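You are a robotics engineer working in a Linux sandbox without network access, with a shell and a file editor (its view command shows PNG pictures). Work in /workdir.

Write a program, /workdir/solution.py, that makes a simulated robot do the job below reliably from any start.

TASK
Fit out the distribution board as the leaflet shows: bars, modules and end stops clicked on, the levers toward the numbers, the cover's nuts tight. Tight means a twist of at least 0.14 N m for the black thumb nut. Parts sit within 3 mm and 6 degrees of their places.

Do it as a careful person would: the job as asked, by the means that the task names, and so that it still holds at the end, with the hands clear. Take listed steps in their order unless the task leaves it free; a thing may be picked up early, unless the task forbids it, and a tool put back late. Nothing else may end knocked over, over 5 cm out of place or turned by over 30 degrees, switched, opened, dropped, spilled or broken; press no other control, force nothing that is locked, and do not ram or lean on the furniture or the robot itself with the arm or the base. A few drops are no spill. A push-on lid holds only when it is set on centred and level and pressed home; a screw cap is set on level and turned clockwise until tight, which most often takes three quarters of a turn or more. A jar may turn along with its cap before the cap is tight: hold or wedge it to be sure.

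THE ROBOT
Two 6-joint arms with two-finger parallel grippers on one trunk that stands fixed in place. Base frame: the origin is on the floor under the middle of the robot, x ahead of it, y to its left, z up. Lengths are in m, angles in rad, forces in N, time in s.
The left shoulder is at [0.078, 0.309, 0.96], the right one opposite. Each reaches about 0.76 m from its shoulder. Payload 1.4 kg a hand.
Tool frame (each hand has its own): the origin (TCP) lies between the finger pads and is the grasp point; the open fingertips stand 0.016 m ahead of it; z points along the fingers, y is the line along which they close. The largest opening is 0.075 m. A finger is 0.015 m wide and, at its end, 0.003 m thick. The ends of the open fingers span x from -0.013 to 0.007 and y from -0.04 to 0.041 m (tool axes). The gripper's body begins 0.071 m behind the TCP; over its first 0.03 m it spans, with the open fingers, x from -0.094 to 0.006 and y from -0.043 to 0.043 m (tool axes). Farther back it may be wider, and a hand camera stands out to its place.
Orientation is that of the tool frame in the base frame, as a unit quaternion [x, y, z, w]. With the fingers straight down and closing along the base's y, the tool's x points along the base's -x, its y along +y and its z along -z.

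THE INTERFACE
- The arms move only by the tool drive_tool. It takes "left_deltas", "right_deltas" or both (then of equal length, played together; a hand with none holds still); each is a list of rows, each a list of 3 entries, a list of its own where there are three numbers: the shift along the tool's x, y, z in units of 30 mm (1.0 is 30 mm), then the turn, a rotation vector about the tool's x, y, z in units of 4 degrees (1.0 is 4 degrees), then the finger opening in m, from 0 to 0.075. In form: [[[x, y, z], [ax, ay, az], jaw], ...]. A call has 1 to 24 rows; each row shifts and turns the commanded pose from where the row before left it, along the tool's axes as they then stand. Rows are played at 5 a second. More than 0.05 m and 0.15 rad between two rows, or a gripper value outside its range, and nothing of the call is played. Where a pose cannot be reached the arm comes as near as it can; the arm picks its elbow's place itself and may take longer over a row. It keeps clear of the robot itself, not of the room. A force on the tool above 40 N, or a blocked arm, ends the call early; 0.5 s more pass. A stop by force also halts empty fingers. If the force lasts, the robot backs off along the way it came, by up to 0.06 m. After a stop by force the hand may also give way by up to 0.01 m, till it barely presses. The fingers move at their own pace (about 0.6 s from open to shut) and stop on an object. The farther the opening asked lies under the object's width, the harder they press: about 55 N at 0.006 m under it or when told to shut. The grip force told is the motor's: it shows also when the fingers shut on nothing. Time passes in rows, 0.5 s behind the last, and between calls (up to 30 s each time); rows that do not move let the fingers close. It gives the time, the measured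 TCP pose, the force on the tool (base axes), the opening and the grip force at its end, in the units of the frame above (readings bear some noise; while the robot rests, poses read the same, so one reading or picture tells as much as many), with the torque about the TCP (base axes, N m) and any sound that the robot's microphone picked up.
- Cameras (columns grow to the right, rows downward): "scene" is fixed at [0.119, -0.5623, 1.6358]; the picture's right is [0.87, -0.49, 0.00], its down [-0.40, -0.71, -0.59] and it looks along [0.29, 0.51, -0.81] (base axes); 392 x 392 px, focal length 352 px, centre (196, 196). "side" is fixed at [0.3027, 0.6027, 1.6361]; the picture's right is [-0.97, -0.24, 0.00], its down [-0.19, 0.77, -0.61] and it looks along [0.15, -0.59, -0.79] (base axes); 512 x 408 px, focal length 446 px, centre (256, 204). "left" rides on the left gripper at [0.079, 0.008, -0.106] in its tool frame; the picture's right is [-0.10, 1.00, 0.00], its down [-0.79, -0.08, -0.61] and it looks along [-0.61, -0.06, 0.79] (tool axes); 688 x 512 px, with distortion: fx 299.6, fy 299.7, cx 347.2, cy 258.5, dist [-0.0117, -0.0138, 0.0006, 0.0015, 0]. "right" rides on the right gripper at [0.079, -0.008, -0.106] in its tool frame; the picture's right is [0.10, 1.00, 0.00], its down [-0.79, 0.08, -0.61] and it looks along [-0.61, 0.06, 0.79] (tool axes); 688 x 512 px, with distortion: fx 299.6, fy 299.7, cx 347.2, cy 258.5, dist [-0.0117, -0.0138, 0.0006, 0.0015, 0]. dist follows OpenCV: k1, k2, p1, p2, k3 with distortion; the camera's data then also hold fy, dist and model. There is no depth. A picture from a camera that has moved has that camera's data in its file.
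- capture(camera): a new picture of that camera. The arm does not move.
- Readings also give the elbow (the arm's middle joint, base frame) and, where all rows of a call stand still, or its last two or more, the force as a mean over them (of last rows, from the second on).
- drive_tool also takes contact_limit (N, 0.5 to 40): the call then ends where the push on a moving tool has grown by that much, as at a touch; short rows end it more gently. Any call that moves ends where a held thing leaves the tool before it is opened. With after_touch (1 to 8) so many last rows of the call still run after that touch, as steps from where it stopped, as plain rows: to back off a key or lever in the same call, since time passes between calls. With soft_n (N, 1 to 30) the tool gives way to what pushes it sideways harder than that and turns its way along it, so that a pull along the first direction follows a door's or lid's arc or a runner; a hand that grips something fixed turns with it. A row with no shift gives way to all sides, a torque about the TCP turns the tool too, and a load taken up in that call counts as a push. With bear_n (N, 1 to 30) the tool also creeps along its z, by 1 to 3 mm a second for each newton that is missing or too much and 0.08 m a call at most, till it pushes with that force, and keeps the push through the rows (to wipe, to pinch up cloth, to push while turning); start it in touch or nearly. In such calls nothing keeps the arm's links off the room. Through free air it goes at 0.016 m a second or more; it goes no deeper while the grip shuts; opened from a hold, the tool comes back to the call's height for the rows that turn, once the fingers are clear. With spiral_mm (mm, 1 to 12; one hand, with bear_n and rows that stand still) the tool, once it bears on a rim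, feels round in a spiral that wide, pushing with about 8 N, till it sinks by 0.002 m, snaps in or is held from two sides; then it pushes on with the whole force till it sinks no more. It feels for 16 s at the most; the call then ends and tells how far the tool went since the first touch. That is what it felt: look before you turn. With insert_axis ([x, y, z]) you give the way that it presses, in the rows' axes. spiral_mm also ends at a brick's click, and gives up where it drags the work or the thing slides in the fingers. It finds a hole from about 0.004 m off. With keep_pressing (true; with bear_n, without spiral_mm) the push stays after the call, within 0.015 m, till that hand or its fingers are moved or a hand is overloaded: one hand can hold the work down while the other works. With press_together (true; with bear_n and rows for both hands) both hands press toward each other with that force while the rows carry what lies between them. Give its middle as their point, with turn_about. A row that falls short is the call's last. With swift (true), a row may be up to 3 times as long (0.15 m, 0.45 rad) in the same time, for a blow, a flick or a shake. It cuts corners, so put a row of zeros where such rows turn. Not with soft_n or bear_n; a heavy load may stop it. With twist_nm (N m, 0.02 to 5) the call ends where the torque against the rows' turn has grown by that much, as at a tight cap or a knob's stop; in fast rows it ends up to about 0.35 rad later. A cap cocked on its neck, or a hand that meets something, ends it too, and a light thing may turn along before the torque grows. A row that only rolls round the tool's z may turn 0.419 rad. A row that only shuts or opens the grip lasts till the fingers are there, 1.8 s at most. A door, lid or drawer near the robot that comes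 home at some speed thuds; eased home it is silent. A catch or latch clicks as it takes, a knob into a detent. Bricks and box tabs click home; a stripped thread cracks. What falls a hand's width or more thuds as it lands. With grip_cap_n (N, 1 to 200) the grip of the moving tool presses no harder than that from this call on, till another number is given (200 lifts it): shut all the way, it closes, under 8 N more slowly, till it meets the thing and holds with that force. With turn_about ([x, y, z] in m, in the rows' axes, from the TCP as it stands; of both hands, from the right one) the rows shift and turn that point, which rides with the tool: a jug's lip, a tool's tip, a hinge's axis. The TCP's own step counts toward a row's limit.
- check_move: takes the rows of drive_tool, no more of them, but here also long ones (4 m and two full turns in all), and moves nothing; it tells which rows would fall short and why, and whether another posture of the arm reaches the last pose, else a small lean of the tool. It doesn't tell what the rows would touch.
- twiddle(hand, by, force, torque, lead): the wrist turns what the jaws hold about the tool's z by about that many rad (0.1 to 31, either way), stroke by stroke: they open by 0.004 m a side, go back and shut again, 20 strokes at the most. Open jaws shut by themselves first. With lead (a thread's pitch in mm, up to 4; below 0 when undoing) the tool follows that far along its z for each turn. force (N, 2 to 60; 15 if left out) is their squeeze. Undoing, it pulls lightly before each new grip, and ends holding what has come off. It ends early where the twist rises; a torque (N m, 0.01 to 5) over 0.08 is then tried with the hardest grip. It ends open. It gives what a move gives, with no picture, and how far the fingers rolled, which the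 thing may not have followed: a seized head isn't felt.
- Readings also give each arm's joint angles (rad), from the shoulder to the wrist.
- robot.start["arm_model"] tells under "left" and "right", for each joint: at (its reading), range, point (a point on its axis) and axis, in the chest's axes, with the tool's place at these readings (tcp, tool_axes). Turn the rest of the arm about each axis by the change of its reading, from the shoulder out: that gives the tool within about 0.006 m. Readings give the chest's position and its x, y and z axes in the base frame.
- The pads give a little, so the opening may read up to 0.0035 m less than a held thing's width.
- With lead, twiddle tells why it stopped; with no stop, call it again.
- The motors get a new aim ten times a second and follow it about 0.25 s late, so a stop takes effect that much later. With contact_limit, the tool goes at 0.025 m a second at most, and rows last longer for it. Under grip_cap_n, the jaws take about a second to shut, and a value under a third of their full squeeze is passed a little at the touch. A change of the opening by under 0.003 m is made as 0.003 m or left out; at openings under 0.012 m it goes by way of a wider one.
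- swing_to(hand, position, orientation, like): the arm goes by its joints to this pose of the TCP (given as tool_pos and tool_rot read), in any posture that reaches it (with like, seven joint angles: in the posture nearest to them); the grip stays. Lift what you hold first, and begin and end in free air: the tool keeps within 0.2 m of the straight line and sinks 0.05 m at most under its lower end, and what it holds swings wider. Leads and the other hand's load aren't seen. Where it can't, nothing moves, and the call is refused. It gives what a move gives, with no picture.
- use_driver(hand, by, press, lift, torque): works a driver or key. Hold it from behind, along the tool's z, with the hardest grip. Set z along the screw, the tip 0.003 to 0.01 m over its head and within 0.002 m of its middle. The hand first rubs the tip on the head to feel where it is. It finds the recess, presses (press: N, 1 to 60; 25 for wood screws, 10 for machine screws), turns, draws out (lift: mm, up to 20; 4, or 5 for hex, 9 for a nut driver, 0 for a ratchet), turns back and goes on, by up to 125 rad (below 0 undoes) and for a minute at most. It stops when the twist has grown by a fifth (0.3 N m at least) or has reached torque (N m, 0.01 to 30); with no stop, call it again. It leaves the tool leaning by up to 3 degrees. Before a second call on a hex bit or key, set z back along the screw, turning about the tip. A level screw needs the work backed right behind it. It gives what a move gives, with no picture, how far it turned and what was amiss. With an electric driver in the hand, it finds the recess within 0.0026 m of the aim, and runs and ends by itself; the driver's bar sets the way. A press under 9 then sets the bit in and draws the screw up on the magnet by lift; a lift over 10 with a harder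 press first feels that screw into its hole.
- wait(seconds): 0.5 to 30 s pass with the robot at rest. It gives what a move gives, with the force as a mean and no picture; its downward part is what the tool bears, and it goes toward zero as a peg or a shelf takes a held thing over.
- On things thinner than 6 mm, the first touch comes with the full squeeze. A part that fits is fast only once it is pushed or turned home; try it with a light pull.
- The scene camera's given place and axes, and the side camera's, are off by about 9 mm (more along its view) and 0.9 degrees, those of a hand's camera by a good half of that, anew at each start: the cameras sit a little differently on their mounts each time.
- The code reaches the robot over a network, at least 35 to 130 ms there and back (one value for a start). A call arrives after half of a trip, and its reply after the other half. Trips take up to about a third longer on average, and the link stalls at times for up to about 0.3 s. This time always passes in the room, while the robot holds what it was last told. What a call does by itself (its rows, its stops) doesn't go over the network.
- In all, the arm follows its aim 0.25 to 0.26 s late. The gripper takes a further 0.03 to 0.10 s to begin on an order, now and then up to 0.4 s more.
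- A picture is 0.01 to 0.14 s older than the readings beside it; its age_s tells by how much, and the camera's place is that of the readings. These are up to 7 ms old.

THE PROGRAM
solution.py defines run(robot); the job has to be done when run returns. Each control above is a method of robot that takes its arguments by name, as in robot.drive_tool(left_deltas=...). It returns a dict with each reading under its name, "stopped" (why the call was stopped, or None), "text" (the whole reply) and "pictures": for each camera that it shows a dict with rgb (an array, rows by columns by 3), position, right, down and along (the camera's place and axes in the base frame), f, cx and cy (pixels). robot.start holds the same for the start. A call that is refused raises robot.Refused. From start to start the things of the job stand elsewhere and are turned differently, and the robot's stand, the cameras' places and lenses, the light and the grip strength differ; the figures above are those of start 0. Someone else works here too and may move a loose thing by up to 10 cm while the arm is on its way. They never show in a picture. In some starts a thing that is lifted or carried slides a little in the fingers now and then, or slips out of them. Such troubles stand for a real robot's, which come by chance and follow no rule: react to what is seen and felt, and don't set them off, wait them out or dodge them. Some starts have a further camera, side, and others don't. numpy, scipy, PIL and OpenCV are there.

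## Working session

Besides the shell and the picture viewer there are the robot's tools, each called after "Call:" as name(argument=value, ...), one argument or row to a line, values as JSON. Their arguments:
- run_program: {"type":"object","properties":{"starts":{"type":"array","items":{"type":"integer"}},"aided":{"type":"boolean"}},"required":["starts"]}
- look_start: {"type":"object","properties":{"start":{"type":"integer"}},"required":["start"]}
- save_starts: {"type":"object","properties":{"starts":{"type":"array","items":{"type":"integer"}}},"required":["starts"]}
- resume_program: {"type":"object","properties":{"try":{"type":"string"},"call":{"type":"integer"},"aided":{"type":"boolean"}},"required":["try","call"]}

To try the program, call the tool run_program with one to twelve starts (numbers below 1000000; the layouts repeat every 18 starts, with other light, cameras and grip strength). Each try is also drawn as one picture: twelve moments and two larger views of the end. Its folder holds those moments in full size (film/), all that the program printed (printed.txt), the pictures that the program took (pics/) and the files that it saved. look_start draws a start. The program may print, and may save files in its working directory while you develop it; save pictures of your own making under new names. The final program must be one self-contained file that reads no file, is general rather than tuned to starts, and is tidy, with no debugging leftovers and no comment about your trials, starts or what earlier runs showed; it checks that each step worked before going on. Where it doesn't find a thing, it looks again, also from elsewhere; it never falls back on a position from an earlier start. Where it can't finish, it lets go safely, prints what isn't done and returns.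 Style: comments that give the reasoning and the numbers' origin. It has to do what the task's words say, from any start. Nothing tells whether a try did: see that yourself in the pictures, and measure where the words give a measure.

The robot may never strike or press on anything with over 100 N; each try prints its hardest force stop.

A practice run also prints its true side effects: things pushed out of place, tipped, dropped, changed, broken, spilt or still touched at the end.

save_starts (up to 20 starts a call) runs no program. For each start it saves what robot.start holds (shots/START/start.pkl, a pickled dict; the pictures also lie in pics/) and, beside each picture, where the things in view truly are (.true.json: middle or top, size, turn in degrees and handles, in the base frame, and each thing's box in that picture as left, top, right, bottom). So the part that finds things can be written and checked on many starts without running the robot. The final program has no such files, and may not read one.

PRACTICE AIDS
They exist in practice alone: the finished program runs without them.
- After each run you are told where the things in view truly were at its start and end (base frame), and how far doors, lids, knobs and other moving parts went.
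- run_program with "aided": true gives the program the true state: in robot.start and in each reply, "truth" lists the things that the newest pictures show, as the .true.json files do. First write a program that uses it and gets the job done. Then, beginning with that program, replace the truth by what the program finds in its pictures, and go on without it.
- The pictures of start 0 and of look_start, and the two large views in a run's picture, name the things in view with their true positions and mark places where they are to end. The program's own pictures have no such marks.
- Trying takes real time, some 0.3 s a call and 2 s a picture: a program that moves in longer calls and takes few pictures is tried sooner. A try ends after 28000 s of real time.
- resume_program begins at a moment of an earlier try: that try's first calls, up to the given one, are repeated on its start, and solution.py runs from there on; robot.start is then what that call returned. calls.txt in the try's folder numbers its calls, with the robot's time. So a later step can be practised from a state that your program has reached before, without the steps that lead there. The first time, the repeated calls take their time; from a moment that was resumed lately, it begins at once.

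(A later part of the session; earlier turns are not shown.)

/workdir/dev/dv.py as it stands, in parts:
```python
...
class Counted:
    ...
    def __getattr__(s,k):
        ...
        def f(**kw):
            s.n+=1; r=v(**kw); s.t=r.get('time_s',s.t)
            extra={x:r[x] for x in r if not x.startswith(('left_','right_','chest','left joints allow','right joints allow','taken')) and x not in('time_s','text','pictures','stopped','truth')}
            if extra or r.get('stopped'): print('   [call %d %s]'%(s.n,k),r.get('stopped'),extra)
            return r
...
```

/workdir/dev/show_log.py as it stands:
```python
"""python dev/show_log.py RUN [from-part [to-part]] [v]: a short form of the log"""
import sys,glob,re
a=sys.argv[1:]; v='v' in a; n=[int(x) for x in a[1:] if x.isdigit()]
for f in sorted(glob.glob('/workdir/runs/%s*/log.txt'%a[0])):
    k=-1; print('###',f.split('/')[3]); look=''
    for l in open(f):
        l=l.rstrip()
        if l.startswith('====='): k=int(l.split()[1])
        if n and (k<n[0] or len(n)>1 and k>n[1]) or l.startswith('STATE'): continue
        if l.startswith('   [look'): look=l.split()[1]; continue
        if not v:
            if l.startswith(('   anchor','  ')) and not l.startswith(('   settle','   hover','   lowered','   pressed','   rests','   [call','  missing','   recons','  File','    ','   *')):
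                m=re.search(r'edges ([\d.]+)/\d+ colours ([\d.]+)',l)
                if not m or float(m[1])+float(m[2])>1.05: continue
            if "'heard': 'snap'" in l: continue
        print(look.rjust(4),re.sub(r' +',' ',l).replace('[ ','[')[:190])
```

```bash
cd /workdir; python dev/show_log.py 031 0
```

```text
### 031_start0
     ===== 0 blue bar
     PLAN blue bar piL10/21 ofL66/21 taR52/12 fiR40/12 3.4 t=31 call 29 cpu 42
  33  settle 3 [0.171 0.735 1.597] miss 1.3 room 0.61 [-2.7 0.5 0.6]
  40 PLAN blue bar ofL66/21 taR52/12 fiR40/12 3.2 t=72 call 40 cpu 46
  53 PLAN blue bar fiR41/12 1.4 t=98 call 53 cpu 49
  55  settle 3 [-2.977 -1.069 -4.524] miss 3.4 room 0.69 [8. 3.8 -0.3]
  60  settle 5 [1.221 0.378 2.07 ] miss 1.4 room 0.73 [6.3 3.5 0.7]
  60  hover off [1.9 0.4 10.5] turn [0.3 -0.6 -0.1] F [6.3 3.5 0.7] w 11.8
  60  lowered off [0.3 0.4 5.7] turn [0.2 -0.4 -0.1] F [-9.7 -5.4 3.9] w 11.8
  60  pressed off [-0.9 0.1 1.4] turn [0.3 -0.1 -0.3] F [11.3 5.6 0.8] w 11.8 True
  70  rests [0.24 -1.116 3.688] [-0.813 3.822 0.025]
  70 ===== 1 green bar
  70 PLAN green bar piR20/21 ofR23/21 taL54/12 seL40/12 piR20/12 fiR20/12 3.1 t=119 call 70 cpu 54
  79 PLAN green bar ofR22/21 taL54/12 seL40/12 piR20/12 fiR20/12 2.9 t=136 call 79 cpu 59
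  91 PLAN green bar seL40/12 piR20/12 fiR20/12 1.6 t=157 call 91 cpu 64
  97 PLAN green bar piR20/12 fiR20/12 0.4 t=170 call 97 cpu 68
 103  settle 3 [1.473 -0.405 0.194] miss 1.5 room 0.56 [3.6 3. -1.4]
 109 PLAN green bar fiR21/12 0.5 t=191 call 109 cpu 71
 112  settle 3 [3.14 -0.293 1.152] miss 3.2 room 0.52 [-12.5 -3.6 -2.1]
 117  hover off [-0.3 -0.3 7.9] turn [0.3 -0.4 0.1] F [-2.4 -1.2 -1.9] w 12.0
 117  lowered off [-1.9 -0.8 6.8] turn [0.1 0.1 0. ] F [9.9 2.7 6.1] w 12.0
 117  pressed off [-1.3 0.4 8. ] turn [0.3 -0.1 -0.1] F [-11.9 -3.6 1.4] w 12.0 False
 126  hover off [0.4 -0.1 7.2] turn [0.2 -0.3 0.1] F [12.7 4.2 -0.8] w 12.0
 126  lowered off [0.8 1.5 2. ] turn [0.1 -0.2 -0.2] F [1.1 0.4 5.1] w 12.0
 126  pressed off [0.2 2.6 1. ] turn [0. -0.2 -0.3] F [0.2 0.3 2.3] w 12.2 True
 135  rests [0.325 1.584 2.787] [0.361 -2.142 0.142]
 135 ===== 2 cable entry
 135 PLAN cable entry piL10/14 fiL10/14 0.1 t=225 call 135 cpu 72
 146 PLAN cable entry fiL11/14 0.2 t=240 call 146 cpu 73
 150  settle 5 [-0.918 0.382 -0.811] miss 1.0 room 0.77 [-4.1 2.5 -0.3]
 150  hover off [-0.9 0.4 23.7] turn [0.1 0.1 0.2] F [-4.1 2.5 -0.3] w 13.0
 150  lowered off [1. -1.2 19.5] turn [-0.1 -0.3 0.2] F [0.9 -1. 12.1] w 13.0
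 150  hover off [-0.8 0.2 23.9] turn [0.2 0.2 0.1] F [0.9 -0.8 -1.2] w 13.0
 150  lowered off [-0.7 -0.2 21.1] turn [0.1 0.1 0.2] F [0.3 -1.2 12.9] w 13.0
 150  hover off [-0. -0.6 23.4] turn [-0. -0.1 0.2] F [-0.6 -0.4 -0.8] w 13.0
 150  lowered off [0.6 -0.9 19.6] turn [-0. -0.4 -0.1] F [-0.3 1.2 12. ] w 13.0
 167  hover off [0.6 -0. 25.3] turn [-0.4 -0.6 -0. ] F [0.5 -0.8 0.8] w 13.0
 167  lowered off [-0.3 1. 1.7] turn [-0.1 0.1 -0. ] F [0.9 -0.4 3. ] w 13.0
 167  pressed off [-0.2 1.2 0.8] turn [-0.1 -0.1 -0. ] F [0. 0. -0.1] w 13.0 False
 176  rests [-0.208 0.282 -0.002] [-0.347 -0.362 0.339]
 176 ===== 3 cable entry
 176 PLAN cable entry piR10/14 fiR10/14 0.3 t=275 call 176 cpu 75
 179 PLAN cable entry piR10/14 fiR10/14 0.2 t=284 call 179 cpu 76
 181 PLAN cable entry piR20/14 fiR20/14 0.3 t=286 call 181 cpu 77
 185  settle 3 [-1.044 0.277 -3.057] miss 2.4 room 0.70 [-10.5 -2.8 1.3]
 191 PLAN cable entry fiR20/14 0.4 t=297 call 191 cpu 78
 194  settle 3 [0.951 1.116 0.553] miss 1.5 room 1.01 [5.8 2.4 -1.5]
 199  hover off [0.2 -0.3 25. ] turn [-0. 0.1 0.1] F [2.4 -0.1 -0.8] w 13.2
 199  lowered off [0.2 0.8 -0.4] turn [0.2 -0.5 -0.1] F [0.9 0.4 4.5] w 13.2
 199  pressed off [-0. 1.4 0.1] turn [0.1 -0.2 -0.1] F [0.8 0.9 0.7] w 13.2 False
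 208  rests [0.318 -0.031 -0.186] [-0.797 -0.138 0.187]
 208 ===== 4 main switch
 208 PLAN main switch piL40/45 seL50/45 piL20/45 fiL20/45 1.7 t=320 call 208 cpu 80
 218 PLAN main switch seL51/45 piL20/45 fiL20/45 1.5 t=335 call 218 cpu 81
 225 PLAN main switch piL20/45 fiL20/45 0.2 t=348 call 225 cpu 82
 235 PLAN main switch fiL19/45 0.1 t=360 call 235 cpu 83
 238  settle 3 [0.849 0.619 -0.165] miss 1.1 room 0.46 [-11.6 5.4 -3.7]
 243  hover off [-0.2 -1.3 9.4] turn [0.3 0.5 -0.1] F [9.1 -3.8 -2.2] w 44.6
 243  lowered off [0. 0.4 0.5] turn [0.5 -0.1 -0.1] F [0.6 -0.6 3.2] w 44.6
 243  pressed off [0.2 0.1 -0.4] turn [0. -0.3 -0.1] F [11.9 -5.7 3.6] w 44.6 True
 253  rests [0.199 0.923 -0.122] [0.055 0.14 -0.037]
 253 ===== 5 leakage breaker
 253 PLAN leakage breaker piR40/46 seR40/46 piR30/45 fiR60/45 3.3 t=386 call 253 cpu 84
 258  settle 3 [1.244 -0.051 2.364] miss 2.1 room 0.95 [-3.3 0.2 0. ]
 264 PLAN leakage breaker seR39/46 piR30/45 fiR60/45 2.8 t=402 call 264 cpu 86
 270 PLAN leakage breaker piR30/45 fiR60/45 1.5 t=412 call 270 cpu 87
 274  settle 3 [-1.828 0.341 -0.162] miss 1.9 room 0.45 [2.4 -2. -0.8]
 280 PLAN leakage breaker fiR60/45 1.3 t=426 call 280 cpu 88
 283  settle 3 [0.6 -1.291 0.929] miss 1.5 room 0.64 [-5. -1.2 -5.1]
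 288  settle 5 [-0.865 -0.83 -1.038] miss 1.2 room 0.60 [-4.4 -1.3 -1.4]
 288  hover off [-0.9 -2.1 7. ] turn [-0.4 -0.2 -0.4] F [-4.4 -1.3 -1.4] w 44.6
 288  lowered off [-0.2 -0.5 3. ] turn [0.2 0.3 -0.4] F [1.3 0.1 0.2] w 44.6
 288  pressed off [-0.6 -0.6 1.7] turn [0.3 -0. -0.7] F [-4.3 -1.3 1.3] w 44.6 False
 297  settle 5 [-0.274 -0.969 -0.866] miss 1.0 room 0.61 [-3.2 -0.3 -2.3]
 297  hover off [-0.5 -2.1 7.1] turn [-0.1 0.5 0.1] F [-3.2 -0.3 -2.3] w 44.6
 297  lowered off [0.3 -1.3 1.4] turn [0.4 -0.4 -0. ] F [-1.7 -1.3 2.5] w 44.6
 297  pressed off [-0.3 -1.6 1.5] turn [0.5 -0.8 -0.3] F [7.7 1.4 -1. ] w 44.6 False
 306  settle 5 [-0.13 -0.962 -0.876] miss 1.0 room 0.61 [3.8 0.8 -4.1]
 306  hover off [-0.1 -2.7 7.1] turn [-0.3 0. 0.1] F [3.8 0.8 -4.1] w 44.6
 306  lowered off [0.3 -1.4 1.7] turn [-0.1 -0.1 -0.1] F [-2.4 -1.9 2.4] w 44.6
 306  pressed off [0.4 -2.7 -1.6] turn [-0.7 -0. -0.7] F [-4.7 -0.7 1.5] w 44.6 True
 316  rests [0.175 -1.57 0.201] [-0.142 0.081 0.987]
 316 ===== 6 yellow breaker
 316 PLAN yellow breaker piL20/18 seL20/18 piR40/45 fiR40/45 2.3 t=474 call 316 cpu 91
 325 PLAN yellow breaker seL19/18 piR40/45 fiR40/45 2.0 t=490 call 325 cpu 92
 332 PLAN yellow breaker piR40/45 fiR40/45 1.0 t=503 call 332 cpu 93
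 337  held yellow breaker edges 0.65/187 colours 0.33 shown 0.99 [-0.991 -0.281 0.065] [0.234 -0.057 -0.279] along 0.7
 343 PLAN yellow breaker fiR40/45 0.7 t=519 call 343 cpu 94
 348  settle 5 [-1.299 -0.732 -1.481] miss 1.6 room 0.90 [-9.9 -2.7 -1.8]
 348  hover off [-1.3 -2.1 6.5] turn [0. -0.1 -0.1] F [-9.9 -2.7 -1.8] w 44.4
 348  lowered off [0.2 -0.1 0.9] turn [0.2 -0.1 -0. ] F [-3. -0.8 2.6] w 44.4
 348  pressed off [-0. 0.7 0.5] turn [0.3 -0.2 0.1] F [6.9 3.1 -0.9] w 44.4 True
 358  rests [0.318 -0.197 0.483] [-0.37 -0.103 0.551]
 358 ===== 7 blue breaker
 358 PLAN blue breaker piR40/45 fiR40/45 1.0 t=540 call 358 cpu 95
 365 PLAN blue breaker fiR40/45 0.9 t=548 call 365 cpu 96
 367  settle 3 [-2.209 -0.128 -1.954] miss 2.3 room 0.71 [-5.6 -2. -1.8]
 372  settle 5 [-2.509 0.929 -1.216] miss 2.7 room 0.90 [3.6 1.1 -0.2]
 372  hover off [-2.5 -0.4 6.8] turn [-0.1 0.4 0.3] F [3.6 1.1 -0.2] w 44.4
 372  lowered off [-0.1 1.2 0.3] turn [0.3 -0. 0.1] F [0.9 -1.2 4. ] w 44.4
 372  pressed off [0.3 0.2 -0.3] turn [0.4 -0.3 0. ] F [8. 2.9 2.5] w 44.4 True
 382  rests [0.164 -0.028 0.206] [-0.384 -0.082 0.456]
 382 ===== 8 blue breaker
 382 PLAN blue breaker piR40/45 fiR40/45 1.1 t=570 call 382 cpu 97
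 391 PLAN blue breaker fiR40/45 0.8 t=580 call 391 cpu 98
 397  hover off [0.3 -1.3 8.6] turn [0.1 -0.3 -0. ] F [-0.7 -0.4 -0.2] w 44.4
 397  lowered off [-0.3 -1.8 1. ] turn [0.1 0.1 -0.2] F [3. -0.4 3.4] w 44.4
 397  pressed off [0.3 -0.9 0.2] turn [0.1 -0.1 -0.3] F [5.5 1.4 0.2] w 44.4 True
 405  rests [0.155 -0.597 0.256] [-0.51 -0.031 0.513]
 405 ===== 9 red breaker
 405 PLAN red breaker piR40/45 fiR40/45 1.0 t=598 call 405 cpu 99
 409  settle 3 [2.124 0.112 1.968] miss 2.5 room 0.41 [0.6 0.5 -0.7]
 415 PLAN red breaker fiR40/45 0.8 t=608 call 415 cpu 100
 422  settle 5 [-2.86 -2.94 -0.612] miss 4.1 room 0.87 [5.9 0.8 -3.7]
 422  hover off [-2.8 -4.3 7.4] turn [-0.4 1.1 0.1] F [5.9 0.8 -3.7] w 44.4
 422  lowered off [-0.6 -2.1 1.1] turn [-0. -0. 0.1] F [1.3 -0.4 3.8] w 44.4
 422  pressed off [0.6 -1.8 -0.1] turn [0.4 -0.3 0.1] F [0.8 0.2 1.7] w 44.4 True
 432  rests [0.296 -0.286 0.274] [-0.369 -0.151 0.523]
 432 ===== 10 green breaker
 432 PLAN green breaker piR40/45 fiR40/45 1.0 t=630 call 432 cpu 102
 440 PLAN green breaker fiR40/45 0.8 t=639 call 440 cpu 102
 442  settle 3 [1.101 -0.38 0.321] miss 1.2 room 0.66 [7. 0.7 0.5]
 447  hover off [0.2 -1.7 8.5] turn [-0.2 0. -0.1] F [0.4 -0.4 -1.6] w 44.4
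 447  lowered off [0.4 -1.8 0.6] turn [0.1 0.1 -0.2] F [-3. -0.7 1.5] w 44.4
 447  pressed off [0.9 -1.8 -0.5] turn [0.1 0. -0.3] F [1.1 2.2 1.9] w 44.4 True
 454  rests [0.24 -1.096 0.427] [-0.423 -0.021 0.426]
 454 ===== 11 red breaker
 454 PLAN red breaker piL0/45 seL0/45 piR40/45 fiR40/45 2.0 t=657 call 454 cpu 104
 464 PLAN red breaker seL0/45 piR40/45 fiR40/45 2.0 t=672 call 464 cpu 106
 470 PLAN red breaker piR40/45 fiR40/45 1.0 t=681 call 470 cpu 107
 480 PLAN red breaker fiR39/45 0.9 t=697 call 480 cpu 108
 482  settle 3 [1.793 0.671 -0.152] miss 1.9 room 0.63 [-5.9 -1.3 -0.7]
 487  hover off [0.1 -1.5 8.5] turn [-0.1 -0.3 -0.1] F [-1.7 -0.3 -0.7] w 44.4
 487  lowered off [-0.2 -1.7 -0.2] turn [-0.1 -0.1 -0.1] F [0. 0. 2.4] w 44.4
 487  pressed off [-0.6 -1.4 -0.1] turn [-0.2 0.1 -0.5] F [6.9 0. 1.3] w 44.4 False
 496  settle 5 [-1.836 -1.369 -0.731] miss 2.3 room 0.87 [-0.5 1.5 -4.2]
 496  hover off [-2. -2.5 7.3] turn [-0.3 0.6 0.1] F [-0.5 1.5 -4.2] w 44.4
 496  lowered off [1. -0.3 2.2] turn [-0. -0.4 0.2] F [-1.8 0.6 2.4] w 44.4
 496  pressed off [0.5 -0.3 -1.1] turn [0. -0.3 0.2] F [2.8 0.8 2.8] w 44.4 True
 506  rests [0.305 -1.212 0.175] [-0.754 -0.197 0.309]
 506 ===== 12 green breaker
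 506 PLAN green breaker piL0/45 seL0/45 piR40/45 fiR40/45 2.0 t=730 call 506 cpu 110
 516 PLAN green breaker seL0/45 piR40/45 fiR40/45 2.0 t=744 call 516 cpu 112
 522 PLAN green breaker piR40/45 fiR40/45 1.0 t=754 call 522 cpu 113
 531 PLAN green breaker fiR40/45 0.9 t=769 call 531 cpu 114
 538  settle 5 [1.043 -0.236 0.382] miss 1.1 room 0.83 [-1.3 -0.6 -1.1]
 538  hover off [1. -1.5 8.4] turn [-0.1 -0.2 -0.1] F [-1.3 -0.6 -1.1] w 44.4
 538  lowered off [-0.7 -0.8 0.2] turn [0.1 0.3 -0.2] F [0. -0.8 3.2] w 44.4
 538  pressed off [-0.6 -2.5 -0.3] turn [0.3 0.1 -0.2] F [4.3 0.7 2.3] w 44.4 False
 547  hover off [-0.4 -0.7 7.4] turn [-0.1 0.1 0.2] F [1. -0.9 -2.2] w 44.4
 547  lowered off [2.8 0.2 4.5] turn [0.1 -0.6 -0.1] F [2.9 -1. 5. ] w 44.4
 547  pressed off [2.6 -0.2 4.8] turn [0.2 -0.4 -0.3] F [-0.1 0.4 1.4] w 44.4 False
 554  settle 5 [0.615 -0.027 0.816] miss 0.7 room 0.84 [-2.7 -0.5 -2.6]
 554  hover off [0.7 -1.7 8.8] turn [-0.1 0.2 0.1] F [-2.7 -0.5 -2.6] w 44.4
 554  lowered off [0. -2.1 -0.2] turn [0.1 -0.2 0.1] F [0.3 -1.1 3.4] w 44.4
 554  pressed off [0.2 -3.4 0.1] turn [0.2 -0.2 -0.3] F [5.1 0.9 1.6] w 44.4 False
 563  hover off [0.8 -1.1 8.1] turn [-0.1 -0. 0.2] F [6.6 -0.2 -2.5] w 44.4
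 563  lowered off [1. -0.8 3.3] turn [0.1 -0.2 0.1] F [-0.9 -0.4 3.3] w 44.4
 563  pressed off [-1.3 -3.8 0.3] turn [-0.7 0. -0.1] F [2.4 -1.1 1.5] w 44.4 False
 569  hover off [-0.1 -1.6 8. ] turn [-0. -0.1 -0.1] F [3. -0.3 -0.8] w 44.4
 569  lowered off [-0.8 -2.5 0. ] turn [-0. -0.2 -0.2] F [0.9 -0.1 2.2] w 44.4
 569  pressed off [-0.4 -4.1 -0.1] turn [0. -0.1 -0.5] F [-2.1 0.7 0.6] w 44.4 False
 578  settle 5 [-1.772 -0.992 -1.794] miss 2.1 room 0.84 [5.1 -0.6 0. ]
 578  hover off [-1.2 -2.7 6.2] turn [-0. 0.4 -0.1] F [5.1 -0.6 0. ] w 44.4
 578  lowered off [-0.7 -1.8 -0.1] turn [0.1 0.2 -0.1] F [-2.8 -0.7 2.6] w 44.4
 578  pressed off [0.3 -3.9 -0. ] turn [0.1 0.1 -0.3] F [0.7 0. 1.3] w 44.4 False
 587  hover off [0.1 -1. 8. ] turn [0. 0.1 0.2] F [-3.8 -0.7 -2.4] w 44.4
 587  lowered off [0.2 0.7 1.2] turn [0.4 -0. -0. ] F [-2.1 0.6 0.4] w 44.4
 587  pressed off [0.3 1. -0.7] turn [0.3 -0.3 -0. ] F [5.2 0. 2.2] w 44.4 True
 596  rests [0.401 0.114 -0.104] [-0.597 -0.348 -0.284]
 596 ===== 13 blank module
 596 PLAN blank module piR50/45 fiR40/45 1.2 t=844 call 596 cpu 117
 601  locate blank module edges 0.33/64 colours 0.16 shown 0.78 [0.904 0.257 0.464] [0.022 0.031 -0.434]
 607 PLAN blank module fiR40/45 0.9 t=859 call 607 cpu 118
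 610 PLAN blank module fiR40/45 0.9 t=866 call 610 cpu 119
 612  settle 3 [1.283 -0.068 0.514] miss 1.3 room 0.40 [0.7 -0.9 -1. ]
 617  hover off [-0.3 0.9 7.9] turn [-0.1 0. 0.1] F [-2.2 -1.6 1.1] w 44.2
 617  lowered off [-0.8 0. 0.1] turn [-0.4 0. -0.1] F [2.4 -1. 3.2] w 44.2
 617  pressed off [-0.9 0.9 -1.2] turn [-0.1 0.2 -0.2] F [1. -0.2 1.5] w 44.2 True
 624  rests [0.101 0.701 -0.576] [-0.032 -0.547 -0.468]
 624 ===== 14 end stop
 624 PLAN end stop drL30/0! inf t=883 call 624 cpu 121
 627  settle 3 [-1.067 0.479 0.297] miss 1.2 room 0.35 [-4.3 0.7 0.7]
 634 PLAN end stop piL30/48 ofL55/48 taR64/10 seR20/10 piL40/48 fiL40/48 4.3 t=903 call 634 cpu 124
 638  settle 3 [-1.873 -1.081 0.112] miss 2.2 room 0.39 [14.2 -0.4 1. ]
 645 PLAN end stop ofL55/48 taR64/10 seR20/10 piL40/48 fiL40/48 3.8 t=918 call 645 cpu 127
 658 PLAN end stop seR20/10 piL40/48 fiL40/48 2.2 t=939 call 658 cpu 130
 664 PLAN end stop piL40/48 fiL40/48 1.2 t=950 call 664 cpu 132
 669  locate end stop edges 0.53/124 colours 0.27 shown 1.00 [-0.087 -0.41 0.539] [-0.04 -0.024 -0.511]
 669  held end stop edges 0.67/67 colours 0.31 shown 0.98 [0.017 -0.597 -2.533] [0.028 6.986 -0.28 ] along -3.3
 675 PLAN end stop fiL47/48 1.2 t=967 call 675 cpu 133
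 675  held end stop edges 0.80/66 colours 0.15 shown 0.97 [-0.226 0.546 1.252] [-0.654 -3.817 -0.037] along 2.8
 677 PLAN end stop fiL43/48 1.0 t=973 call 677 cpu 135
 677  held end stop edges 0.55/67 colours 0.09 shown 0.98 [-0.677 -0.202 -0.311] [-0.116 4.097 0.098] along 0.3
 679 PLAN end stop fiL48/48 1.1 t=975 call 679 cpu 136
 679  held end stop edges 0.54/87 colours 0.20 shown 0.98 [0.425 0.111 0.255] [0.696 -7.554 0.156] along -0.1
 681 PLAN end stop fiL40/48 0.9 t=978 call 681 cpu 137
 681  held end stop edges 0.59/88 colours 0.12 shown 0.97 [0.119 -0.016 0.116] [0.142 1.696 -0.088] along 0.3
 683  settle 3 [-0.726 1.98 -0.917] miss 2.1 room 0.73 [-7.9 0.4 -1. ]
 683  held end stop edges 0.56/56 colours 0.31 shown 0.72 [5.042 -0.651 -3.316] [0.337 -1.219 0.417] along -6.6
 688 PLAN end stop seL40/48 piL40/48 fiL40/48 2.4 t=990 call 689 cpu 139
 695 PLAN end stop piL40/48 fiL40/48 1.2 t=1000 call 695 cpu 141
 699  locate end stop edges 0.74/124 colours 0.30 shown 1.00 [-0.434 -1.65 0.516] [0.001 0.027 -0.293]
 699  settle 3 [2.583 0.584 0.058] miss 2.6 room 0.60 [4.8 1.5 -5.2]
 705 PLAN end stop fiL40/48 0.8 t=1010 call 705 cpu 143
 705  held end stop edges 0.75/87 colours 0.10 shown 0.97 [0.021 -0.069 -0.051] [-0.689 -0.342 -0.215] along -0.7
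 707  settle 3 [-1.151 1.261 -1.12 ] miss 1.7 room 0.69 [-2.2 -0.4 -1.2]
 712  hover off [0.1 0.6 8.7] turn [-0. -0.1 -0.1] F [-5.1 1.5 -0.6] w 46.8
 712  lowered off [0.8 0.1 0.5] turn [-0.2 -0.4 -0.1] F [-0.7 0.5 4.3] w 46.8
 712  pressed off [0.5 0.1 -0.4] turn [-0.2 -0.6 -0.3] F [-5.5 0. 2.1] w 46.8 True
 720  locate end stop edges 0.38/111 colours 0.40 shown 0.74 [1.037 1.368 3.039] [1.484 0.111 0.551]
< truncated lines 214-1107 >
1777  [call 1779 drive_tool] None {'stops so far': '1, the hardest at 40 N'}
1777  [call 1780 drive_tool] None {'stops so far': '1, the hardest at 40 N'}
1777  [call 1781 drive_tool] None {'stops so far': '1, the hardest at 40 N'}
1777  [call 1782 drive_tool] None {'stops so far': '1, the hardest at 40 N'}
1777  settle 5 [-13.113 -22.678 -18.281] miss 26.8 room 0.47 [-4.7 -4.8 7. ]
1777  hover off [-13.6 -23.5 -10.3] turn [-6.2 2.6 0.1] F [-4.7 -4.8 7. ] w 46.8
1777  [call 1783 drive_tool] None {'stops so far': '1, the hardest at 40 N'}
1777  lowered off [-13.9 -23.5 -12. ] turn [-5.7 2.7 -0.2] F [-2.4 -4.3 15.5] w 46.8
1777  [call 1784 drive_tool] None {'stops so far': '1, the hardest at 40 N'}
1777  pressed off [-13.1 -25.5 -9.5] turn [-5.6 2.4 0.1] F [5.3 -0.6 2.1] w 46.8 False
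1777  [call 1785 drive_tool] None {'stops so far': '1, the hardest at 40 N'}
1786  [call 1787 drive_tool] None {'stops so far': '1, the hardest at 40 N'}
1786  [call 1788 drive_tool] None {'stops so far': '1, the hardest at 40 N'}
1786  [call 1789 drive_tool] None {'stops so far': '1, the hardest at 40 N'}
1786  [call 1790 drive_tool] None {'stops so far': '1, the hardest at 40 N'}
1786  [call 1791 drive_tool] None {'stops so far': '1, the hardest at 40 N'}
1786  settle 5 [-13.293 -21.712 -18.015] miss 26.0 room 0.48 [4.3 -4.8 6.8]
1786  hover off [-12.6 -23.7 -10. ] turn [-6. 2.6 0.1] F [4.3 -4.8 6.8] w 46.8
1786  [call 1792 drive_tool] None {'stops so far': '1, the hardest at 40 N'}
1786  lowered off [-13.1 -23.4 -12.2] turn [-5.5 2.9 -0.1] F [-5.9 -5.6 16. ] w 46.8
1786  [call 1793 drive_tool] None {'stops so far': '1, the hardest at 40 N'}
1786  pressed off [-12. -25.3 -9.2] turn [-5.7 2.4 0.4] F [9.1 -1.3 1.7] w 46.8 False
1786  [call 1794 drive_tool] None {'stops so far': '1, the hardest at 40 N'}
1795  [call 1796 drive_tool] None {'stops so far': '1, the hardest at 40 N'}
1795  [call 1797 drive_tool] None {'stops so far': '1, the hardest at 40 N'}
1795  [call 1798 drive_tool] None {'stops so far': '1, the hardest at 40 N'}
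1795  [call 1799 drive_tool] None {'stops so far': '1, the hardest at 40 N'}
1795  [call 1800 drive_tool] None {'stops so far': '1, the hardest at 40 N'}
1795  settle 5 [-12.931 -22.978 -17.898] miss 26.9 room 0.47 [2.4 -7.3 5. ]
1795  hover off [-12.3 -23.2 -9.9] turn [-6. 2.8 -0.1] F [2.4 -7.3 5. ] w 46.8
1795  [call 1801 drive_tool] None {'stops so far': '1, the hardest at 40 N'}
1795  lowered off [-12.7 -23. -11.6] turn [-5.2 2.8 -0.4] F [-1.4 -6.2 15.3] w 46.8
1795  [call 1802 drive_tool] None {'stops so far': '1, the hardest at 40 N'}
1795  pressed off [-12.1 -25.2 -9. ] turn [-5.6 2.9 0. ] F [4.5 -0.3 2.4] w 46.8 False
1795  [call 1803 drive_tool] None {'stops so far': '1, the hardest at 40 N'}
1795 end stop: the end stop does not go in
1795  [call 1804 drive_tool] None {'stops so far': '1, the hardest at 40 N'}
1795 PLAN end stop fiR20/48 0.4 t=2616 call 1804 cpu 223
1795  [call 1805 drive_tool] None {'stops so far': '1, the hardest at 40 N'}
1806  [call 1807 drive_tool] None {'stops so far': '1, the hardest at 40 N'}
1806  [call 1808 drive_tool] None {'stops so far': '1, the hardest at 40 N'}
1806  [call 1809 drive_tool] None {'stops so far': '1, the hardest at 40 N'}
1806  settle 3 [-21.101 -14.588 -42.603] miss 28.7 room 0.51 [8.2 -1.2 -3.3]
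1806  [call 1810 drive_tool] None {'stops so far': '1, the hardest at 40 N'}
1811  [call 1812 drive_tool] None {'stops so far': '1, the hardest at 40 N'}
1811  [call 1813 drive_tool] None {'stops so far': '1, the hardest at 40 N'}
1811  [call 1814 drive_tool] None {'stops so far': '1, the hardest at 40 N'}
1811  [call 1815 drive_tool] None {'stops so far': '1, the hardest at 40 N'}
1811  [call 1816 drive_tool] None {'stops so far': '1, the hardest at 40 N'}
1811  settle 5 [-21.776 -20.677 -11.753] miss 30.2 room 0.51 [-2.5 -6.9 9.4]
1811  hover off [-21.5 -22. -3.8] turn [-5. 4.4 0.4] F [-2.5 -6.9 9.4] w 46.8
1811  [call 1817 drive_tool] None {'stops so far': '1, the hardest at 40 N'}
1811  lowered off [-21.7 -21.4 -5. ] turn [-4.2 4.5 0.1] F [-0.3 -7.9 18.8] w 46.8
1811  [call 1818 drive_tool] None {'stops so far': '1, the hardest at 40 N'}
1811  pressed off [-22.8 -24.4 -2.3] turn [-4.5 4.6 0.9] F [-9.9 -0.3 2.6] w 46.8 False
1811  [call 1819 drive_tool] None {'stops so far': '1, the hardest at 40 N'}
1820  [call 1821 drive_tool] None {'stops so far': '1, the hardest at 40 N'}
1820  [call 1822 drive_tool] None {'stops so far': '1, the hardest at 40 N'}
1820  [call 1823 drive_tool] None {'stops so far': '1, the hardest at 40 N'}
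1820  [call 1824 drive_tool] None {'stops so far': '1, the hardest at 40 N'}
1820  [call 1825 drive_tool] None {'stops so far': '1, the hardest at 40 N'}
1820  settle 5 [-21.736 -21.272 -11.957] miss 30.6 room 0.51 [-0.4 -7.2 11. ]
1820  hover off [-21.7 -22.4 -4. ] turn [-5.2 4.4 0.4] F [-0.4 -7.2 11. ] w 46.8
1820  [call 1826 drive_tool] None {'stops so far': '1, the hardest at 40 N'}
1820  lowered off [-21.7 -22.7 -5.4] turn [-5.1 4.5 0.3] F [-1.7 -6.5 17.6] w 46.8
1820  [call 1827 drive_tool] None {'stops so far': '1, the hardest at 40 N'}
1820  pressed off [-22.4 -24.8 -3.2] turn [-5.4 4.4 1. ] F [-3.8 -1.2 3.9] w 46.8 False
1820  [call 1828 drive_tool] None {'stops so far': '1, the hardest at 40 N'}
1829  [call 1830 drive_tool] None {'stops so far': '1, the hardest at 40 N'}
1829  [call 1831 drive_tool] None {'stops so far': '1, the hardest at 40 N'}
1829  [call 1832 drive_tool] None {'stops so far': '1, the hardest at 40 N'}
1829  [call 1833 drive_tool] None {'stops so far': '1, the hardest at 40 N'}
1829  [call 1834 drive_tool] None {'stops so far': '1, the hardest at 40 N'}
1829  settle 5 [-21.89 -21.045 -11.902] miss 30.6 room 0.51 [4. -6.4 10.7]
1829  hover off [-21.6 -22.8 -3.9] turn [-5. 4.5 0.3] F [4. -6.4 10.7] w 46.8
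1829  [call 1835 drive_tool] None {'stops so far': '1, the hardest at 40 N'}
1829  lowered off [-22. -22.3 -5.3] turn [-3.9 4.4 0.2] F [-0.8 -7.6 18. ] w 46.8
1829  [call 1836 drive_tool] None {'stops so far': '1, the hardest at 40 N'}
1829  pressed off [-22.3 -25.2 -3.1] turn [-3.9 4. 1.1] F [-5.4 -0.4 3.7] w 46.8 False
1829  [call 1837 drive_tool] None {'stops so far': '1, the hardest at 40 N'}
1838  [call 1839 drive_tool] None {'stops so far': '1, the hardest at 40 N'}
1838  [call 1840 drive_tool] None {'stops so far': '1, the hardest at 40 N'}
1838  [call 1841 drive_tool] None {'stops so far': '1, the hardest at 40 N'}
1838  [call 1842 drive_tool] None {'stops so far': '1, the hardest at 40 N'}
1838  [call 1843 drive_tool] None {'stops so far': '1, the hardest at 40 N'}
1838  settle 5 [-21.905 -21.217 -11.646] miss 30.7 room 0.51 [2. -7. 9.6]
1838  hover off [-21.3 -22.1 -3.6] turn [-4.6 4.6 0.1] F [2. -7. 9.6] w 46.8
1838  [call 1844 drive_tool] None {'stops so far': '1, the hardest at 40 N'}
1838  lowered off [-21.9 -22.4 -5.3] turn [-3.7 4.6 -0.1] F [-0.3 -8.8 19.1] w 46.8
1838  [call 1845 drive_tool] None {'stops so far': '1, the hardest at 40 N'}
1838  pressed off [-22.7 -24.3 -2.6] turn [-3.7 4.5 0.7] F [-7.6 -1.3 2.9] w 46.8 False
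1838  [call 1846 drive_tool] None {'stops so far': '1, the hardest at 40 N'}
1847  [call 1848 drive_tool] None {'stops so far': '1, the hardest at 40 N'}
1847  [call 1849 drive_tool] None {'stops so far': '1, the hardest at 40 N'}
1847  [call 1850 drive_tool] None {'stops so far': '1, the hardest at 40 N'}
1847  [call 1851 drive_tool] None {'stops so far': '1, the hardest at 40 N'}
1847  [call 1852 drive_tool] None {'stops so far': '1, the hardest at 40 N'}
1847  settle 5 [-21.273 -20.831 -11.842] miss 30.0 room 0.51 [-2.3 -7.5 9.5]
1847  hover off [-21.6 -22.2 -3.8] turn [-4.5 4.4 -0. ] F [-2.3 -7.5 9.5] w 46.8
1847  [call 1853 drive_tool] None {'stops so far': '1, the hardest at 40 N'}
1847  lowered off [-21.9 -22.4 -5.5] turn [-4.1 4.4 -0. ] F [-1.8 -6.5 16.9] w 46.8
1847  [call 1854 drive_tool] None {'stops so far': '1, the hardest at 40 N'}
1847  pressed off [-22.1 -24.3 -3. ] turn [-4.1 3.9 0.7] F [3.2 -1.7 3.1] w 46.8 False
1847  [call 1855 drive_tool] None {'stops so far': '1, the hardest at 40 N'}
1856  [call 1857 drive_tool] None {'stops so far': '1, the hardest at 40 N'}
1856  [call 1858 drive_tool] None {'stops so far': '1, the hardest at 40 N'}
1856  [call 1859 drive_tool] None {'stops so far': '1, the hardest at 40 N'}
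1856  [call 1860 drive_tool] None {'stops so far': '1, the hardest at 40 N'}
1856  [call 1861 drive_tool] None {'stops so far': '1, the hardest at 40 N'}
1856  settle 5 [-22.445 -20.603 -11.956] miss 30.7 room 0.51 [-4.8 -7. 9.6]
1856  hover off [-21.6 -22.3 -4. ] turn [-4.6 4.6 0.2] F [-4.8 -7. 9.6] w 46.8
1856  [call 1862 drive_tool] None {'stops so far': '1, the hardest at 40 N'}
1856  lowered off [-22. -22.4 -5.1] turn [-4.4 4.8 0. ] F [-1.7 -6.7 17.5] w 46.8
1856  [call 1863 drive_tool] None {'stops so far': '1, the hardest at 40 N'}
1856  pressed off [-22.4 -24.2 -2.5] turn [-4.7 4.6 0.7] F [0.5 -0.9 2. ] w 46.8 False
1856  [call 1864 drive_tool] None {'stops so far': '1, the hardest at 40 N'}
1865  [call 1866 drive_tool] None {'stops so far': '1, the hardest at 40 N'}
1865  [call 1867 drive_tool] None {'stops so far': '1, the hardest at 40 N'}
1865  [call 1868 drive_tool] None {'stops so far': '1, the hardest at 40 N'}
1865  [call 1869 drive_tool] None {'stops so far': '1, the hardest at 40 N'}
1865  [call 1870 drive_tool] None {'stops so far': '1, the hardest at 40 N'}
1865  settle 5 [-21.651 -21.905 -11.912] miss 31.0 room 0.51 [-1.1 -7.3 9.8]
1865  hover off [-21.5 -22.5 -3.9] turn [-5. 4.5 0.1] F [-1.1 -7.3 9.8] w 46.8
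1865  [call 1871 drive_tool] None {'stops so far': '1, the hardest at 40 N'}
1865  lowered off [-22.1 -22.6 -5.7] turn [-4.6 4.6 0.2] F [-2.9 -7.1 18.3] w 46.8
1865  [call 1872 drive_tool] None {'stops so far': '1, the hardest at 40 N'}
1865  pressed off [-22. -24.7 -3.1] turn [-4.7 4.2 0.8] F [2.6 -1.2 2. ] w 46.8 False
1865  [call 1873 drive_tool] None {'stops so far': '1, the hardest at 40 N'}
1874  [call 1875 drive_tool] None {'stops so far': '1, the hardest at 40 N'}
1874  [call 1876 drive_tool] None {'stops so far': '1, the hardest at 40 N'}
1874  [call 1877 drive_tool] None {'stops so far': '1, the hardest at 40 N'}
1874  [call 1878 drive_tool] None {'stops so far': '1, the hardest at 40 N'}
1874  [call 1879 drive_tool] None {'stops so far': '1, the hardest at 40 N'}
1874  settle 5 [-20.845 -22.952 -11.729] miss 31.2 room 0.52 [-8.4 -7. 11.3]
1874  hover off [-20.9 -25. -3.7] turn [-5. 4.2 0.1] F [-8.4 -7. 11.3] w 46.8
1874  [call 1880 drive_tool] None {'stops so far': '1, the hardest at 40 N'}
1874  lowered off [-21.1 -25.2 -5.1] turn [-4.9 4.3 -0.1] F [-1.9 -7.7 18.6] w 46.8
1874  [call 1881 drive_tool] None {'stops so far': '1, the hardest at 40 N'}
1874  pressed off [-22. -27.1 -2.6] turn [-4.9 4.2 0.6] F [-4.7 -1.4 2.9] w 46.8 False
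1874  [call 1882 drive_tool] None {'stops so far': '1, the hardest at 40 N'}
1883  [call 1884 drive_tool] None {'stops so far': '1, the hardest at 40 N'}
1883  [call 1885 drive_tool] None {'stops so far': '1, the hardest at 40 N'}
1883  [call 1886 drive_tool] None {'stops so far': '1, the hardest at 40 N'}
1883  [call 1887 drive_tool] None {'stops so far': '1, the hardest at 40 N'}
1883  [call 1888 drive_tool] None {'stops so far': '1, the hardest at 40 N'}
1883  settle 5 [-21.799 -23.899 -11.392] miss 32.5 room 0.53 [-2.1 -7.4 12. ]
1883  hover off [-20.7 -24.9 -3.4] turn [-5.5 4.2 0.2] F [-2.1 -7.4 12. ] w 46.8
1883  [call 1889 drive_tool] None {'stops so far': '1, the hardest at 40 N'}
1883  lowered off [-21. -25. -4.7] turn [-4.8 4.4 0.1] F [-2.3 -7.6 17.8] w 46.8
1883  [call 1890 drive_tool] None {'stops so far': '1, the hardest at 40 N'}
1883  pressed off [-21.6 -26.8 -2.2] turn [-4.9 4.3 0.6] F [-4.7 -1.2 2.7] w 46.8 False
1883  [call 1891 drive_tool] None {'stops so far': '1, the hardest at 40 N'}
1892  [call 1893 drive_tool] None {'stops so far': '1, the hardest at 40 N'}
1892  [call 1894 drive_tool] None {'stops so far': '1, the hardest at 40 N'}
1892  [call 1895 drive_tool] None {'stops so far': '1, the hardest at 40 N'}
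1892  [call 1896 drive_tool] None {'stops so far': '1, the hardest at 40 N'}
1892  [call 1897 drive_tool] None {'stops so far': '1, the hardest at 40 N'}
1892  settle 5 [-20.045 -24.184 -11.68 ] miss 31.6 room 0.53 [-4. -6.9 12. ]
1892  hover off [-20.5 -25.1 -3.7] turn [-5.7 4. 0.2] F [-4. -6.9 12. ] w 46.8
1892  [call 1898 drive_tool] None {'stops so far': '1, the hardest at 40 N'}
1892  lowered off [-20.8 -24.9 -4.8] turn [-4.8 4.1 -0. ] F [1.9 -7.7 17. ] w 46.8
1892  [call 1899 drive_tool] None {'stops so far': '1, the hardest at 40 N'}
1892  pressed off [-21.3 -27.4 -1.9] turn [-4.8 4. 0.4] F [-0.1 -0.2 2.3] w 46.8 False
1892  [call 1900 drive_tool] None {'stops so far': '1, the hardest at 40 N'}
1901  [call 1902 drive_tool] None {'stops so far': '1, the hardest at 40 N'}
1901  [call 1903 drive_tool] None {'stops so far': '1, the hardest at 40 N'}
1901  [call 1904 drive_tool] None {'stops so far': '1, the hardest at 40 N'}
1901  [call 1905 drive_tool] None {'stops so far': '1, the hardest at 40 N'}
1901  [call 1906 drive_tool] None {'stops so far': '1, the hardest at 40 N'}
1901  settle 5 [-21.411 -23.066 -11.367] miss 31.7 room 0.55 [-12.6 -6.6 10.6]
1901  hover off [-20.7 -25.2 -3.4] turn [-5.3 4.4 0.4] F [-12.6 -6.6 10.6] w 46.8
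1901  [call 1907 drive_tool] None {'stops so far': '1, the hardest at 40 N'}
1901  lowered off [-20.8 -24.7 -4.7] turn [-4.4 4.5 0.2] F [-7.5 -8.2 18.8] w 46.8
1901  [call 1908 drive_tool] None {'stops so far': '1, the hardest at 40 N'}
1901  pressed off [-21.4 -27.2 -2. ] turn [-4.6 4.4 0.8] F [-1.7 -1.5 4.3] w 46.8 False
1901  [call 1909 drive_tool] None {'stops so far': '1, the hardest at 40 N'}
1910  [call 1911 drive_tool] None {'stops so far': '1, the hardest at 40 N'}
1910  [call 1912 drive_tool] None {'stops so far': '1, the hardest at 40 N'}
1910  [call 1913 drive_tool] None {'stops so far': '1, the hardest at 40 N'}
1910  [call 1914 drive_tool] None {'stops so far': '1, the hardest at 40 N'}
1910  [call 1915 drive_tool] None {'stops so far': '1, the hardest at 40 N'}
1910  settle 5 [-20.662 -24.912 -11.221] miss 32.5 room 0.54 [3.8 -6.8 10.6]
1910  hover off [-20. -25.2 -3.2] turn [-5.8 4.2 0.5] F [3.8 -6.8 10.6] w 46.8
1910  [call 1916 drive_tool] None {'stops so far': '1, the hardest at 40 N'}
1910  lowered off [-20.7 -25.5 -4.5] turn [-5.3 4.3 0.3] F [0.7 -7.2 18.3] w 46.8
1910  [call 1917 drive_tool] None {'stops so far': '1, the hardest at 40 N'}
1910  pressed off [-21.1 -27.1 -1.6] turn [-5.2 4.2 0.7] F [3.6 -1.6 2.8] w 46.8 False
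1910  [call 1918 drive_tool] None {'stops so far': '1, the hardest at 40 N'}
1910 end stop: the end stop does not go in
1910  [call 1919 drive_tool] None {'stops so far': '1, the hardest at 40 N'}
1910 GAVE UP end stop
1910  [call 1920 drive_tool] None {'stops so far': '1, the hardest at 40 N'}
1910 wall 4093 cpu 227
```

```bash
cd /workdir; sed -i "s/'stopped','truth')}/'stopped','truth','stops so far')}/" dev/dv.py; python dev/show_log.py 031 15 | grep -v "None {'stops" | head -48; grep -n "stopped\|force" runs/031_start0/log.txt | grep -v "None {" | head -5
```

```text
### 031_start0
     ===== 15 end stop
     PLAN end stop drR30/0! inf t=1031 call 720 cpu 145
 730 PLAN end stop piR10/48 ofR54/48 taL48/10 seL30/10 piR20/48 fiR20/48 3.7 t=1054 call 730 cpu 148
 735  settle 3 [0.691 0.995 -1.843] miss 1.8 room 0.63 [-0.9 -0.1 1.3]
 741 PLAN end stop ofR54/48 taL48/10 seL30/10 piR20/48 fiR20/48 3.5 t=1071 call 741 cpu 150
 747  settle 3 [-0.928 -1.126 -0.227] miss 1.5 room 0.67 [-1.9 0.4 -1.6]
 756 PLAN end stop seL29/10 piR20/48 fiR20/48 2.0 t=1096 call 756 cpu 154
 762 PLAN end stop piR20/48 fiR20/48 0.9 t=1108 call 762 cpu 155
 771 PLAN end stop fiR20/48 0.9 t=1123 call 771 cpu 157
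 773  settle 3 [-2.308 -0.028 -1.897] miss 2.4 room 0.32 [9.9 0.5 -0.6]
 778 PLAN end stop seR18/48 piR20/48 fiR20/48 1.9 t=1138 call 779 cpu 160
 785 PLAN end stop piR20/48 fiR20/48 0.9 t=1148 call 785 cpu 161
 790  settle 3 [-2.102 -0.036 -0.786] miss 2.2 room 0.64 [2.5 0.2 -0.7]
 796 PLAN end stop fiR19/48 0.8 t=1165 call 796 cpu 163
 804 PLAN end stop seR17/48 piR20/48 fiR20/48 1.9 t=1182 call 805 cpu 166
 812 PLAN end stop piR20/48 fiR20/48 0.9 t=1197 call 812 cpu 168
 822 PLAN end stop fiR20/48 0.7 t=1212 call 822 cpu 169
 824  settle 3 [-1.394 -0.578 1.059] miss 1.5 room 0.32 [-6.6 0.2 -0.1]
 829 PLAN end stop seR16/48 piR20/48 fiR20/48 1.9 t=1225 call 830 cpu 172
 836 PLAN end stop piR20/48 fiR20/48 0.9 t=1236 call 836 cpu 174
 845 PLAN end stop fiR20/48 0.7 t=1245 call 845 cpu 176
 847  settle 3 [1.251 0.404 1.986] miss 1.4 room 0.32 [1.4 -0.1 1.3]
 852 PLAN end stop fiR24/48 0.4 t=1258 call 853 cpu 177
 859  settle 5 [0.135 2.463 40.664] miss 12.4 room 0.36 [-9.5 -5.7 16.2]
 859  hover off [0.1 1.5 48.7] turn [4.4 0.4 -1. ] F [-9.5 -5.7 16.2] w 46.8
 859  lowered off [0.4 2. 48.6] turn [5.3 0.4 -1.1] F [-7.4 -8.1 20.5] w 46.8
 859  pressed off [0.6 1. 52.4] turn [5.7 -0. -1.1] F [2.1 -0.2 2.3] w 46.8 False
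 868  settle 5 [-1.241 2.078 1.479] miss 2.5 room 0.36 [0.4 0.7 1.2]
 868  hover off [-1.5 1.3 9.5] turn [0.8 0.2 0.1] F [0.4 0.7 1.2] w 46.8
 868  lowered off [0.2 1.2 -1.3] turn [0.4 -0.3 0.1] F [1.7 0.5 1.7] w 46.8
 868  pressed off [-0.6 0.7 -3.2] turn [0. -0.4 0.2] F [-0.7 0. -1.5] w 46.8 False
 877  settle 5 [0.207 2.345 -0.059] miss 2.4 room 0.36 [-0.1 2.8 -0.4]
 877  hover off [0.2 0.9 7.9] turn [0. -0.2 0.4] F [-0.1 2.8 -0.4] w 46.8
 877  lowered off [-0.8 1.1 -1.7] turn [0.3 0.2 0.3] F [-0.2 2.7 1.6] w 46.8
 877  pressed off [-1. 1.2 -5.2] turn [0. -0.2 0.4] F [1.7 1.7 1. ] w 46.8 False
 886  settle 5 [-1.04 2.145 0.37 ] miss 2.4 room 0.36 [-5.1 3.4 -1.7]
 886  hover off [-0.8 1.5 8.4] turn [0.4 0.1 0.3] F [-5.1 3.4 -1.7] w 46.8
 886  lowered off [-0.2 1.8 -1.2] turn [0.5 -0.4 0.1] F [-0.1 1.3 2.5] w 46.8
 886  pressed off [-0.8 1.7 -4.7] turn [0.1 -0.8 0.4] F [-0.2 1.2 0.4] w 46.8 False
 895  settle 5 [-0.381 2.368 0.159] miss 2.4 room 0.36 [2.9 4.3 -1.4]
 895  hover off [-1. 1.2 8.2] turn [0.5 0.2 0.3] F [2.9 4.3 -1.4] w 46.8
 895  lowered off [0.6 1.7 0.7] turn [0.5 -0.3 0.3] F [-0.5 2.2 3.2] w 46.8
 895  pressed off [-1.5 1.7 -4.9] turn [-0.4 -0.6 0.6] F [2.3 -0.1 -1.6] w 46.8 False
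 904  settle 5 [0.042 2.859 1.33 ] miss 2.9 room 0.36 [1.4 3.9 0.9]
 904  hover off [0.6 1.5 9.3] turn [0.5 -0.3 0.3] F [1.4 3.9 0.9] w 46.8
 904  lowered off [0.4 1.7 3.5] turn [0.5 -0.4 0.3] F [3.4 1.9 1.9] w 46.8
 904  pressed off [-1.5 1.8 -2.9] turn [0.1 -0.8 0.5] F [-0.9 3.4 -1.7] w 46.8 False
1212:   [call 1253 drive_tool] stopped in row 10 (right hand): the force on the tool passed its limit at 40 N (the readings are from after the stop); the commanded pose is now the measured one {'stops so far': '1, the hardest at 40 N', 'stopped in row 10 (right hand)': 'the force on the tool passed its limit at 40 N (the readings are from after the stop); the commanded pose is now the measured one'}
1213:end stop: the right arm was stopped: stopped in row 10 (right hand): the force on the tool passed its limit at 40 N (the readings are from after the stop); the commanded pose is now the measured oneTraceback (most recent call last):
  File "/workdir/dev/show_log.py", line 16, in <module>
    print(look.rjust(4),re.sub(r' +',' ',l).replace('[ ','[')[:190])
    ~~~~~^^^^^^^^^^^^^^^^^^^^^^^^^^^^^^^^^^^^^^^^^^^^^^^^^^^^^^^^^^^
BrokenPipeError: [Errno 32] Broken pipe
```

```bash
cd /workdir; python dev/looks.py 031 677 683 778 868 z; sed -n 1205,1225p runs/031_start0/log.txt | cut -c1-150; sed -n 1250,1258p runs/031_start0/calls.txt | cut -c1-200
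```

```text
   anchor 0.70/450 [-0.486 -0.438 -0.63 ] [-0.058  0.004  0.056]
   held end stop edges 0.50/51 colours 0.62 shown 1.00 [ 0.499  0.095 -0.138] [-0.089  0.63   0.203] along -2.1
   [look 1245 right]
   settle 3 [ 1.212 -4.077 -2.026] miss 4.3 room 0.39 [ 4.2 -1.3 -0.9]
   anchor 0.42/450 [ 0.049 -1.039 -1.319] [-0.062 -0.018  0.061]
   held end stop edges 0.55/51 colours 0.62 shown 1.00 [-0.612  0.008  0.186] [-0.13  -0.703  0.189] along 2.3
   [look 1250 right]
   [call 1253 drive_tool] stopped in row 10 (right hand): the force on the tool passed its limit at 40 N (the readings are from after the stop); the c
end stop: the right arm was stopped: stopped in row 10 (right hand): the force on the tool passed its limit at 40 N (the readings are from after the s
   [call 1254 drive_tool] None {'stops so far': '1, the hardest at 40 N'}
PLAN end stop fiR28/48 0.3 t=1841 call 1254 cpu 196
   [call 1255 swing_to] None {'stops so far': '1, the hardest at 40 N'}
   [call 1256 drive_tool] None {'stops so far': '1, the hardest at 40 N'}
   anchor 0.69/450 [-0.279  0.637  0.821] [ 0.077 -0.021  0.032]
   held end stop edges 0.42/51 colours 0.58 shown 1.00 [ 0.195 -0.059  0.139] [ 0.105 -0.196 -0.18 ] along 0.2
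   [look 1257 right]
   [call 1258 drive_tool] None {'stops so far': '1, the hardest at 40 N'}
   [call 1259 drive_tool] None {'stops so far': '1, the hardest at 40 N'}
   [call 1260 drive_tool] None {'stops so far': '1, the hardest at 40 N'}
   settle 3 [ 0.79  -1.259 -0.586] miss 1.5 room 0.39 [ 1.3 -0.2 -1.9]
   [call 1261 drive_tool] None {'stops so far': '1, the hardest at 40 N'}
1250 1830.6 s capture
1251 1833.5 s drive_tool
1252 1836.1 s drive_tool
1253 1839.1 s drive_tool
1254 1841.0 s drive_tool
1255 1842.8 s swing_to
1256 1844.0 s drive_tool
1257 1844.1 s capture
1258 1845.2 s drive_tool
```

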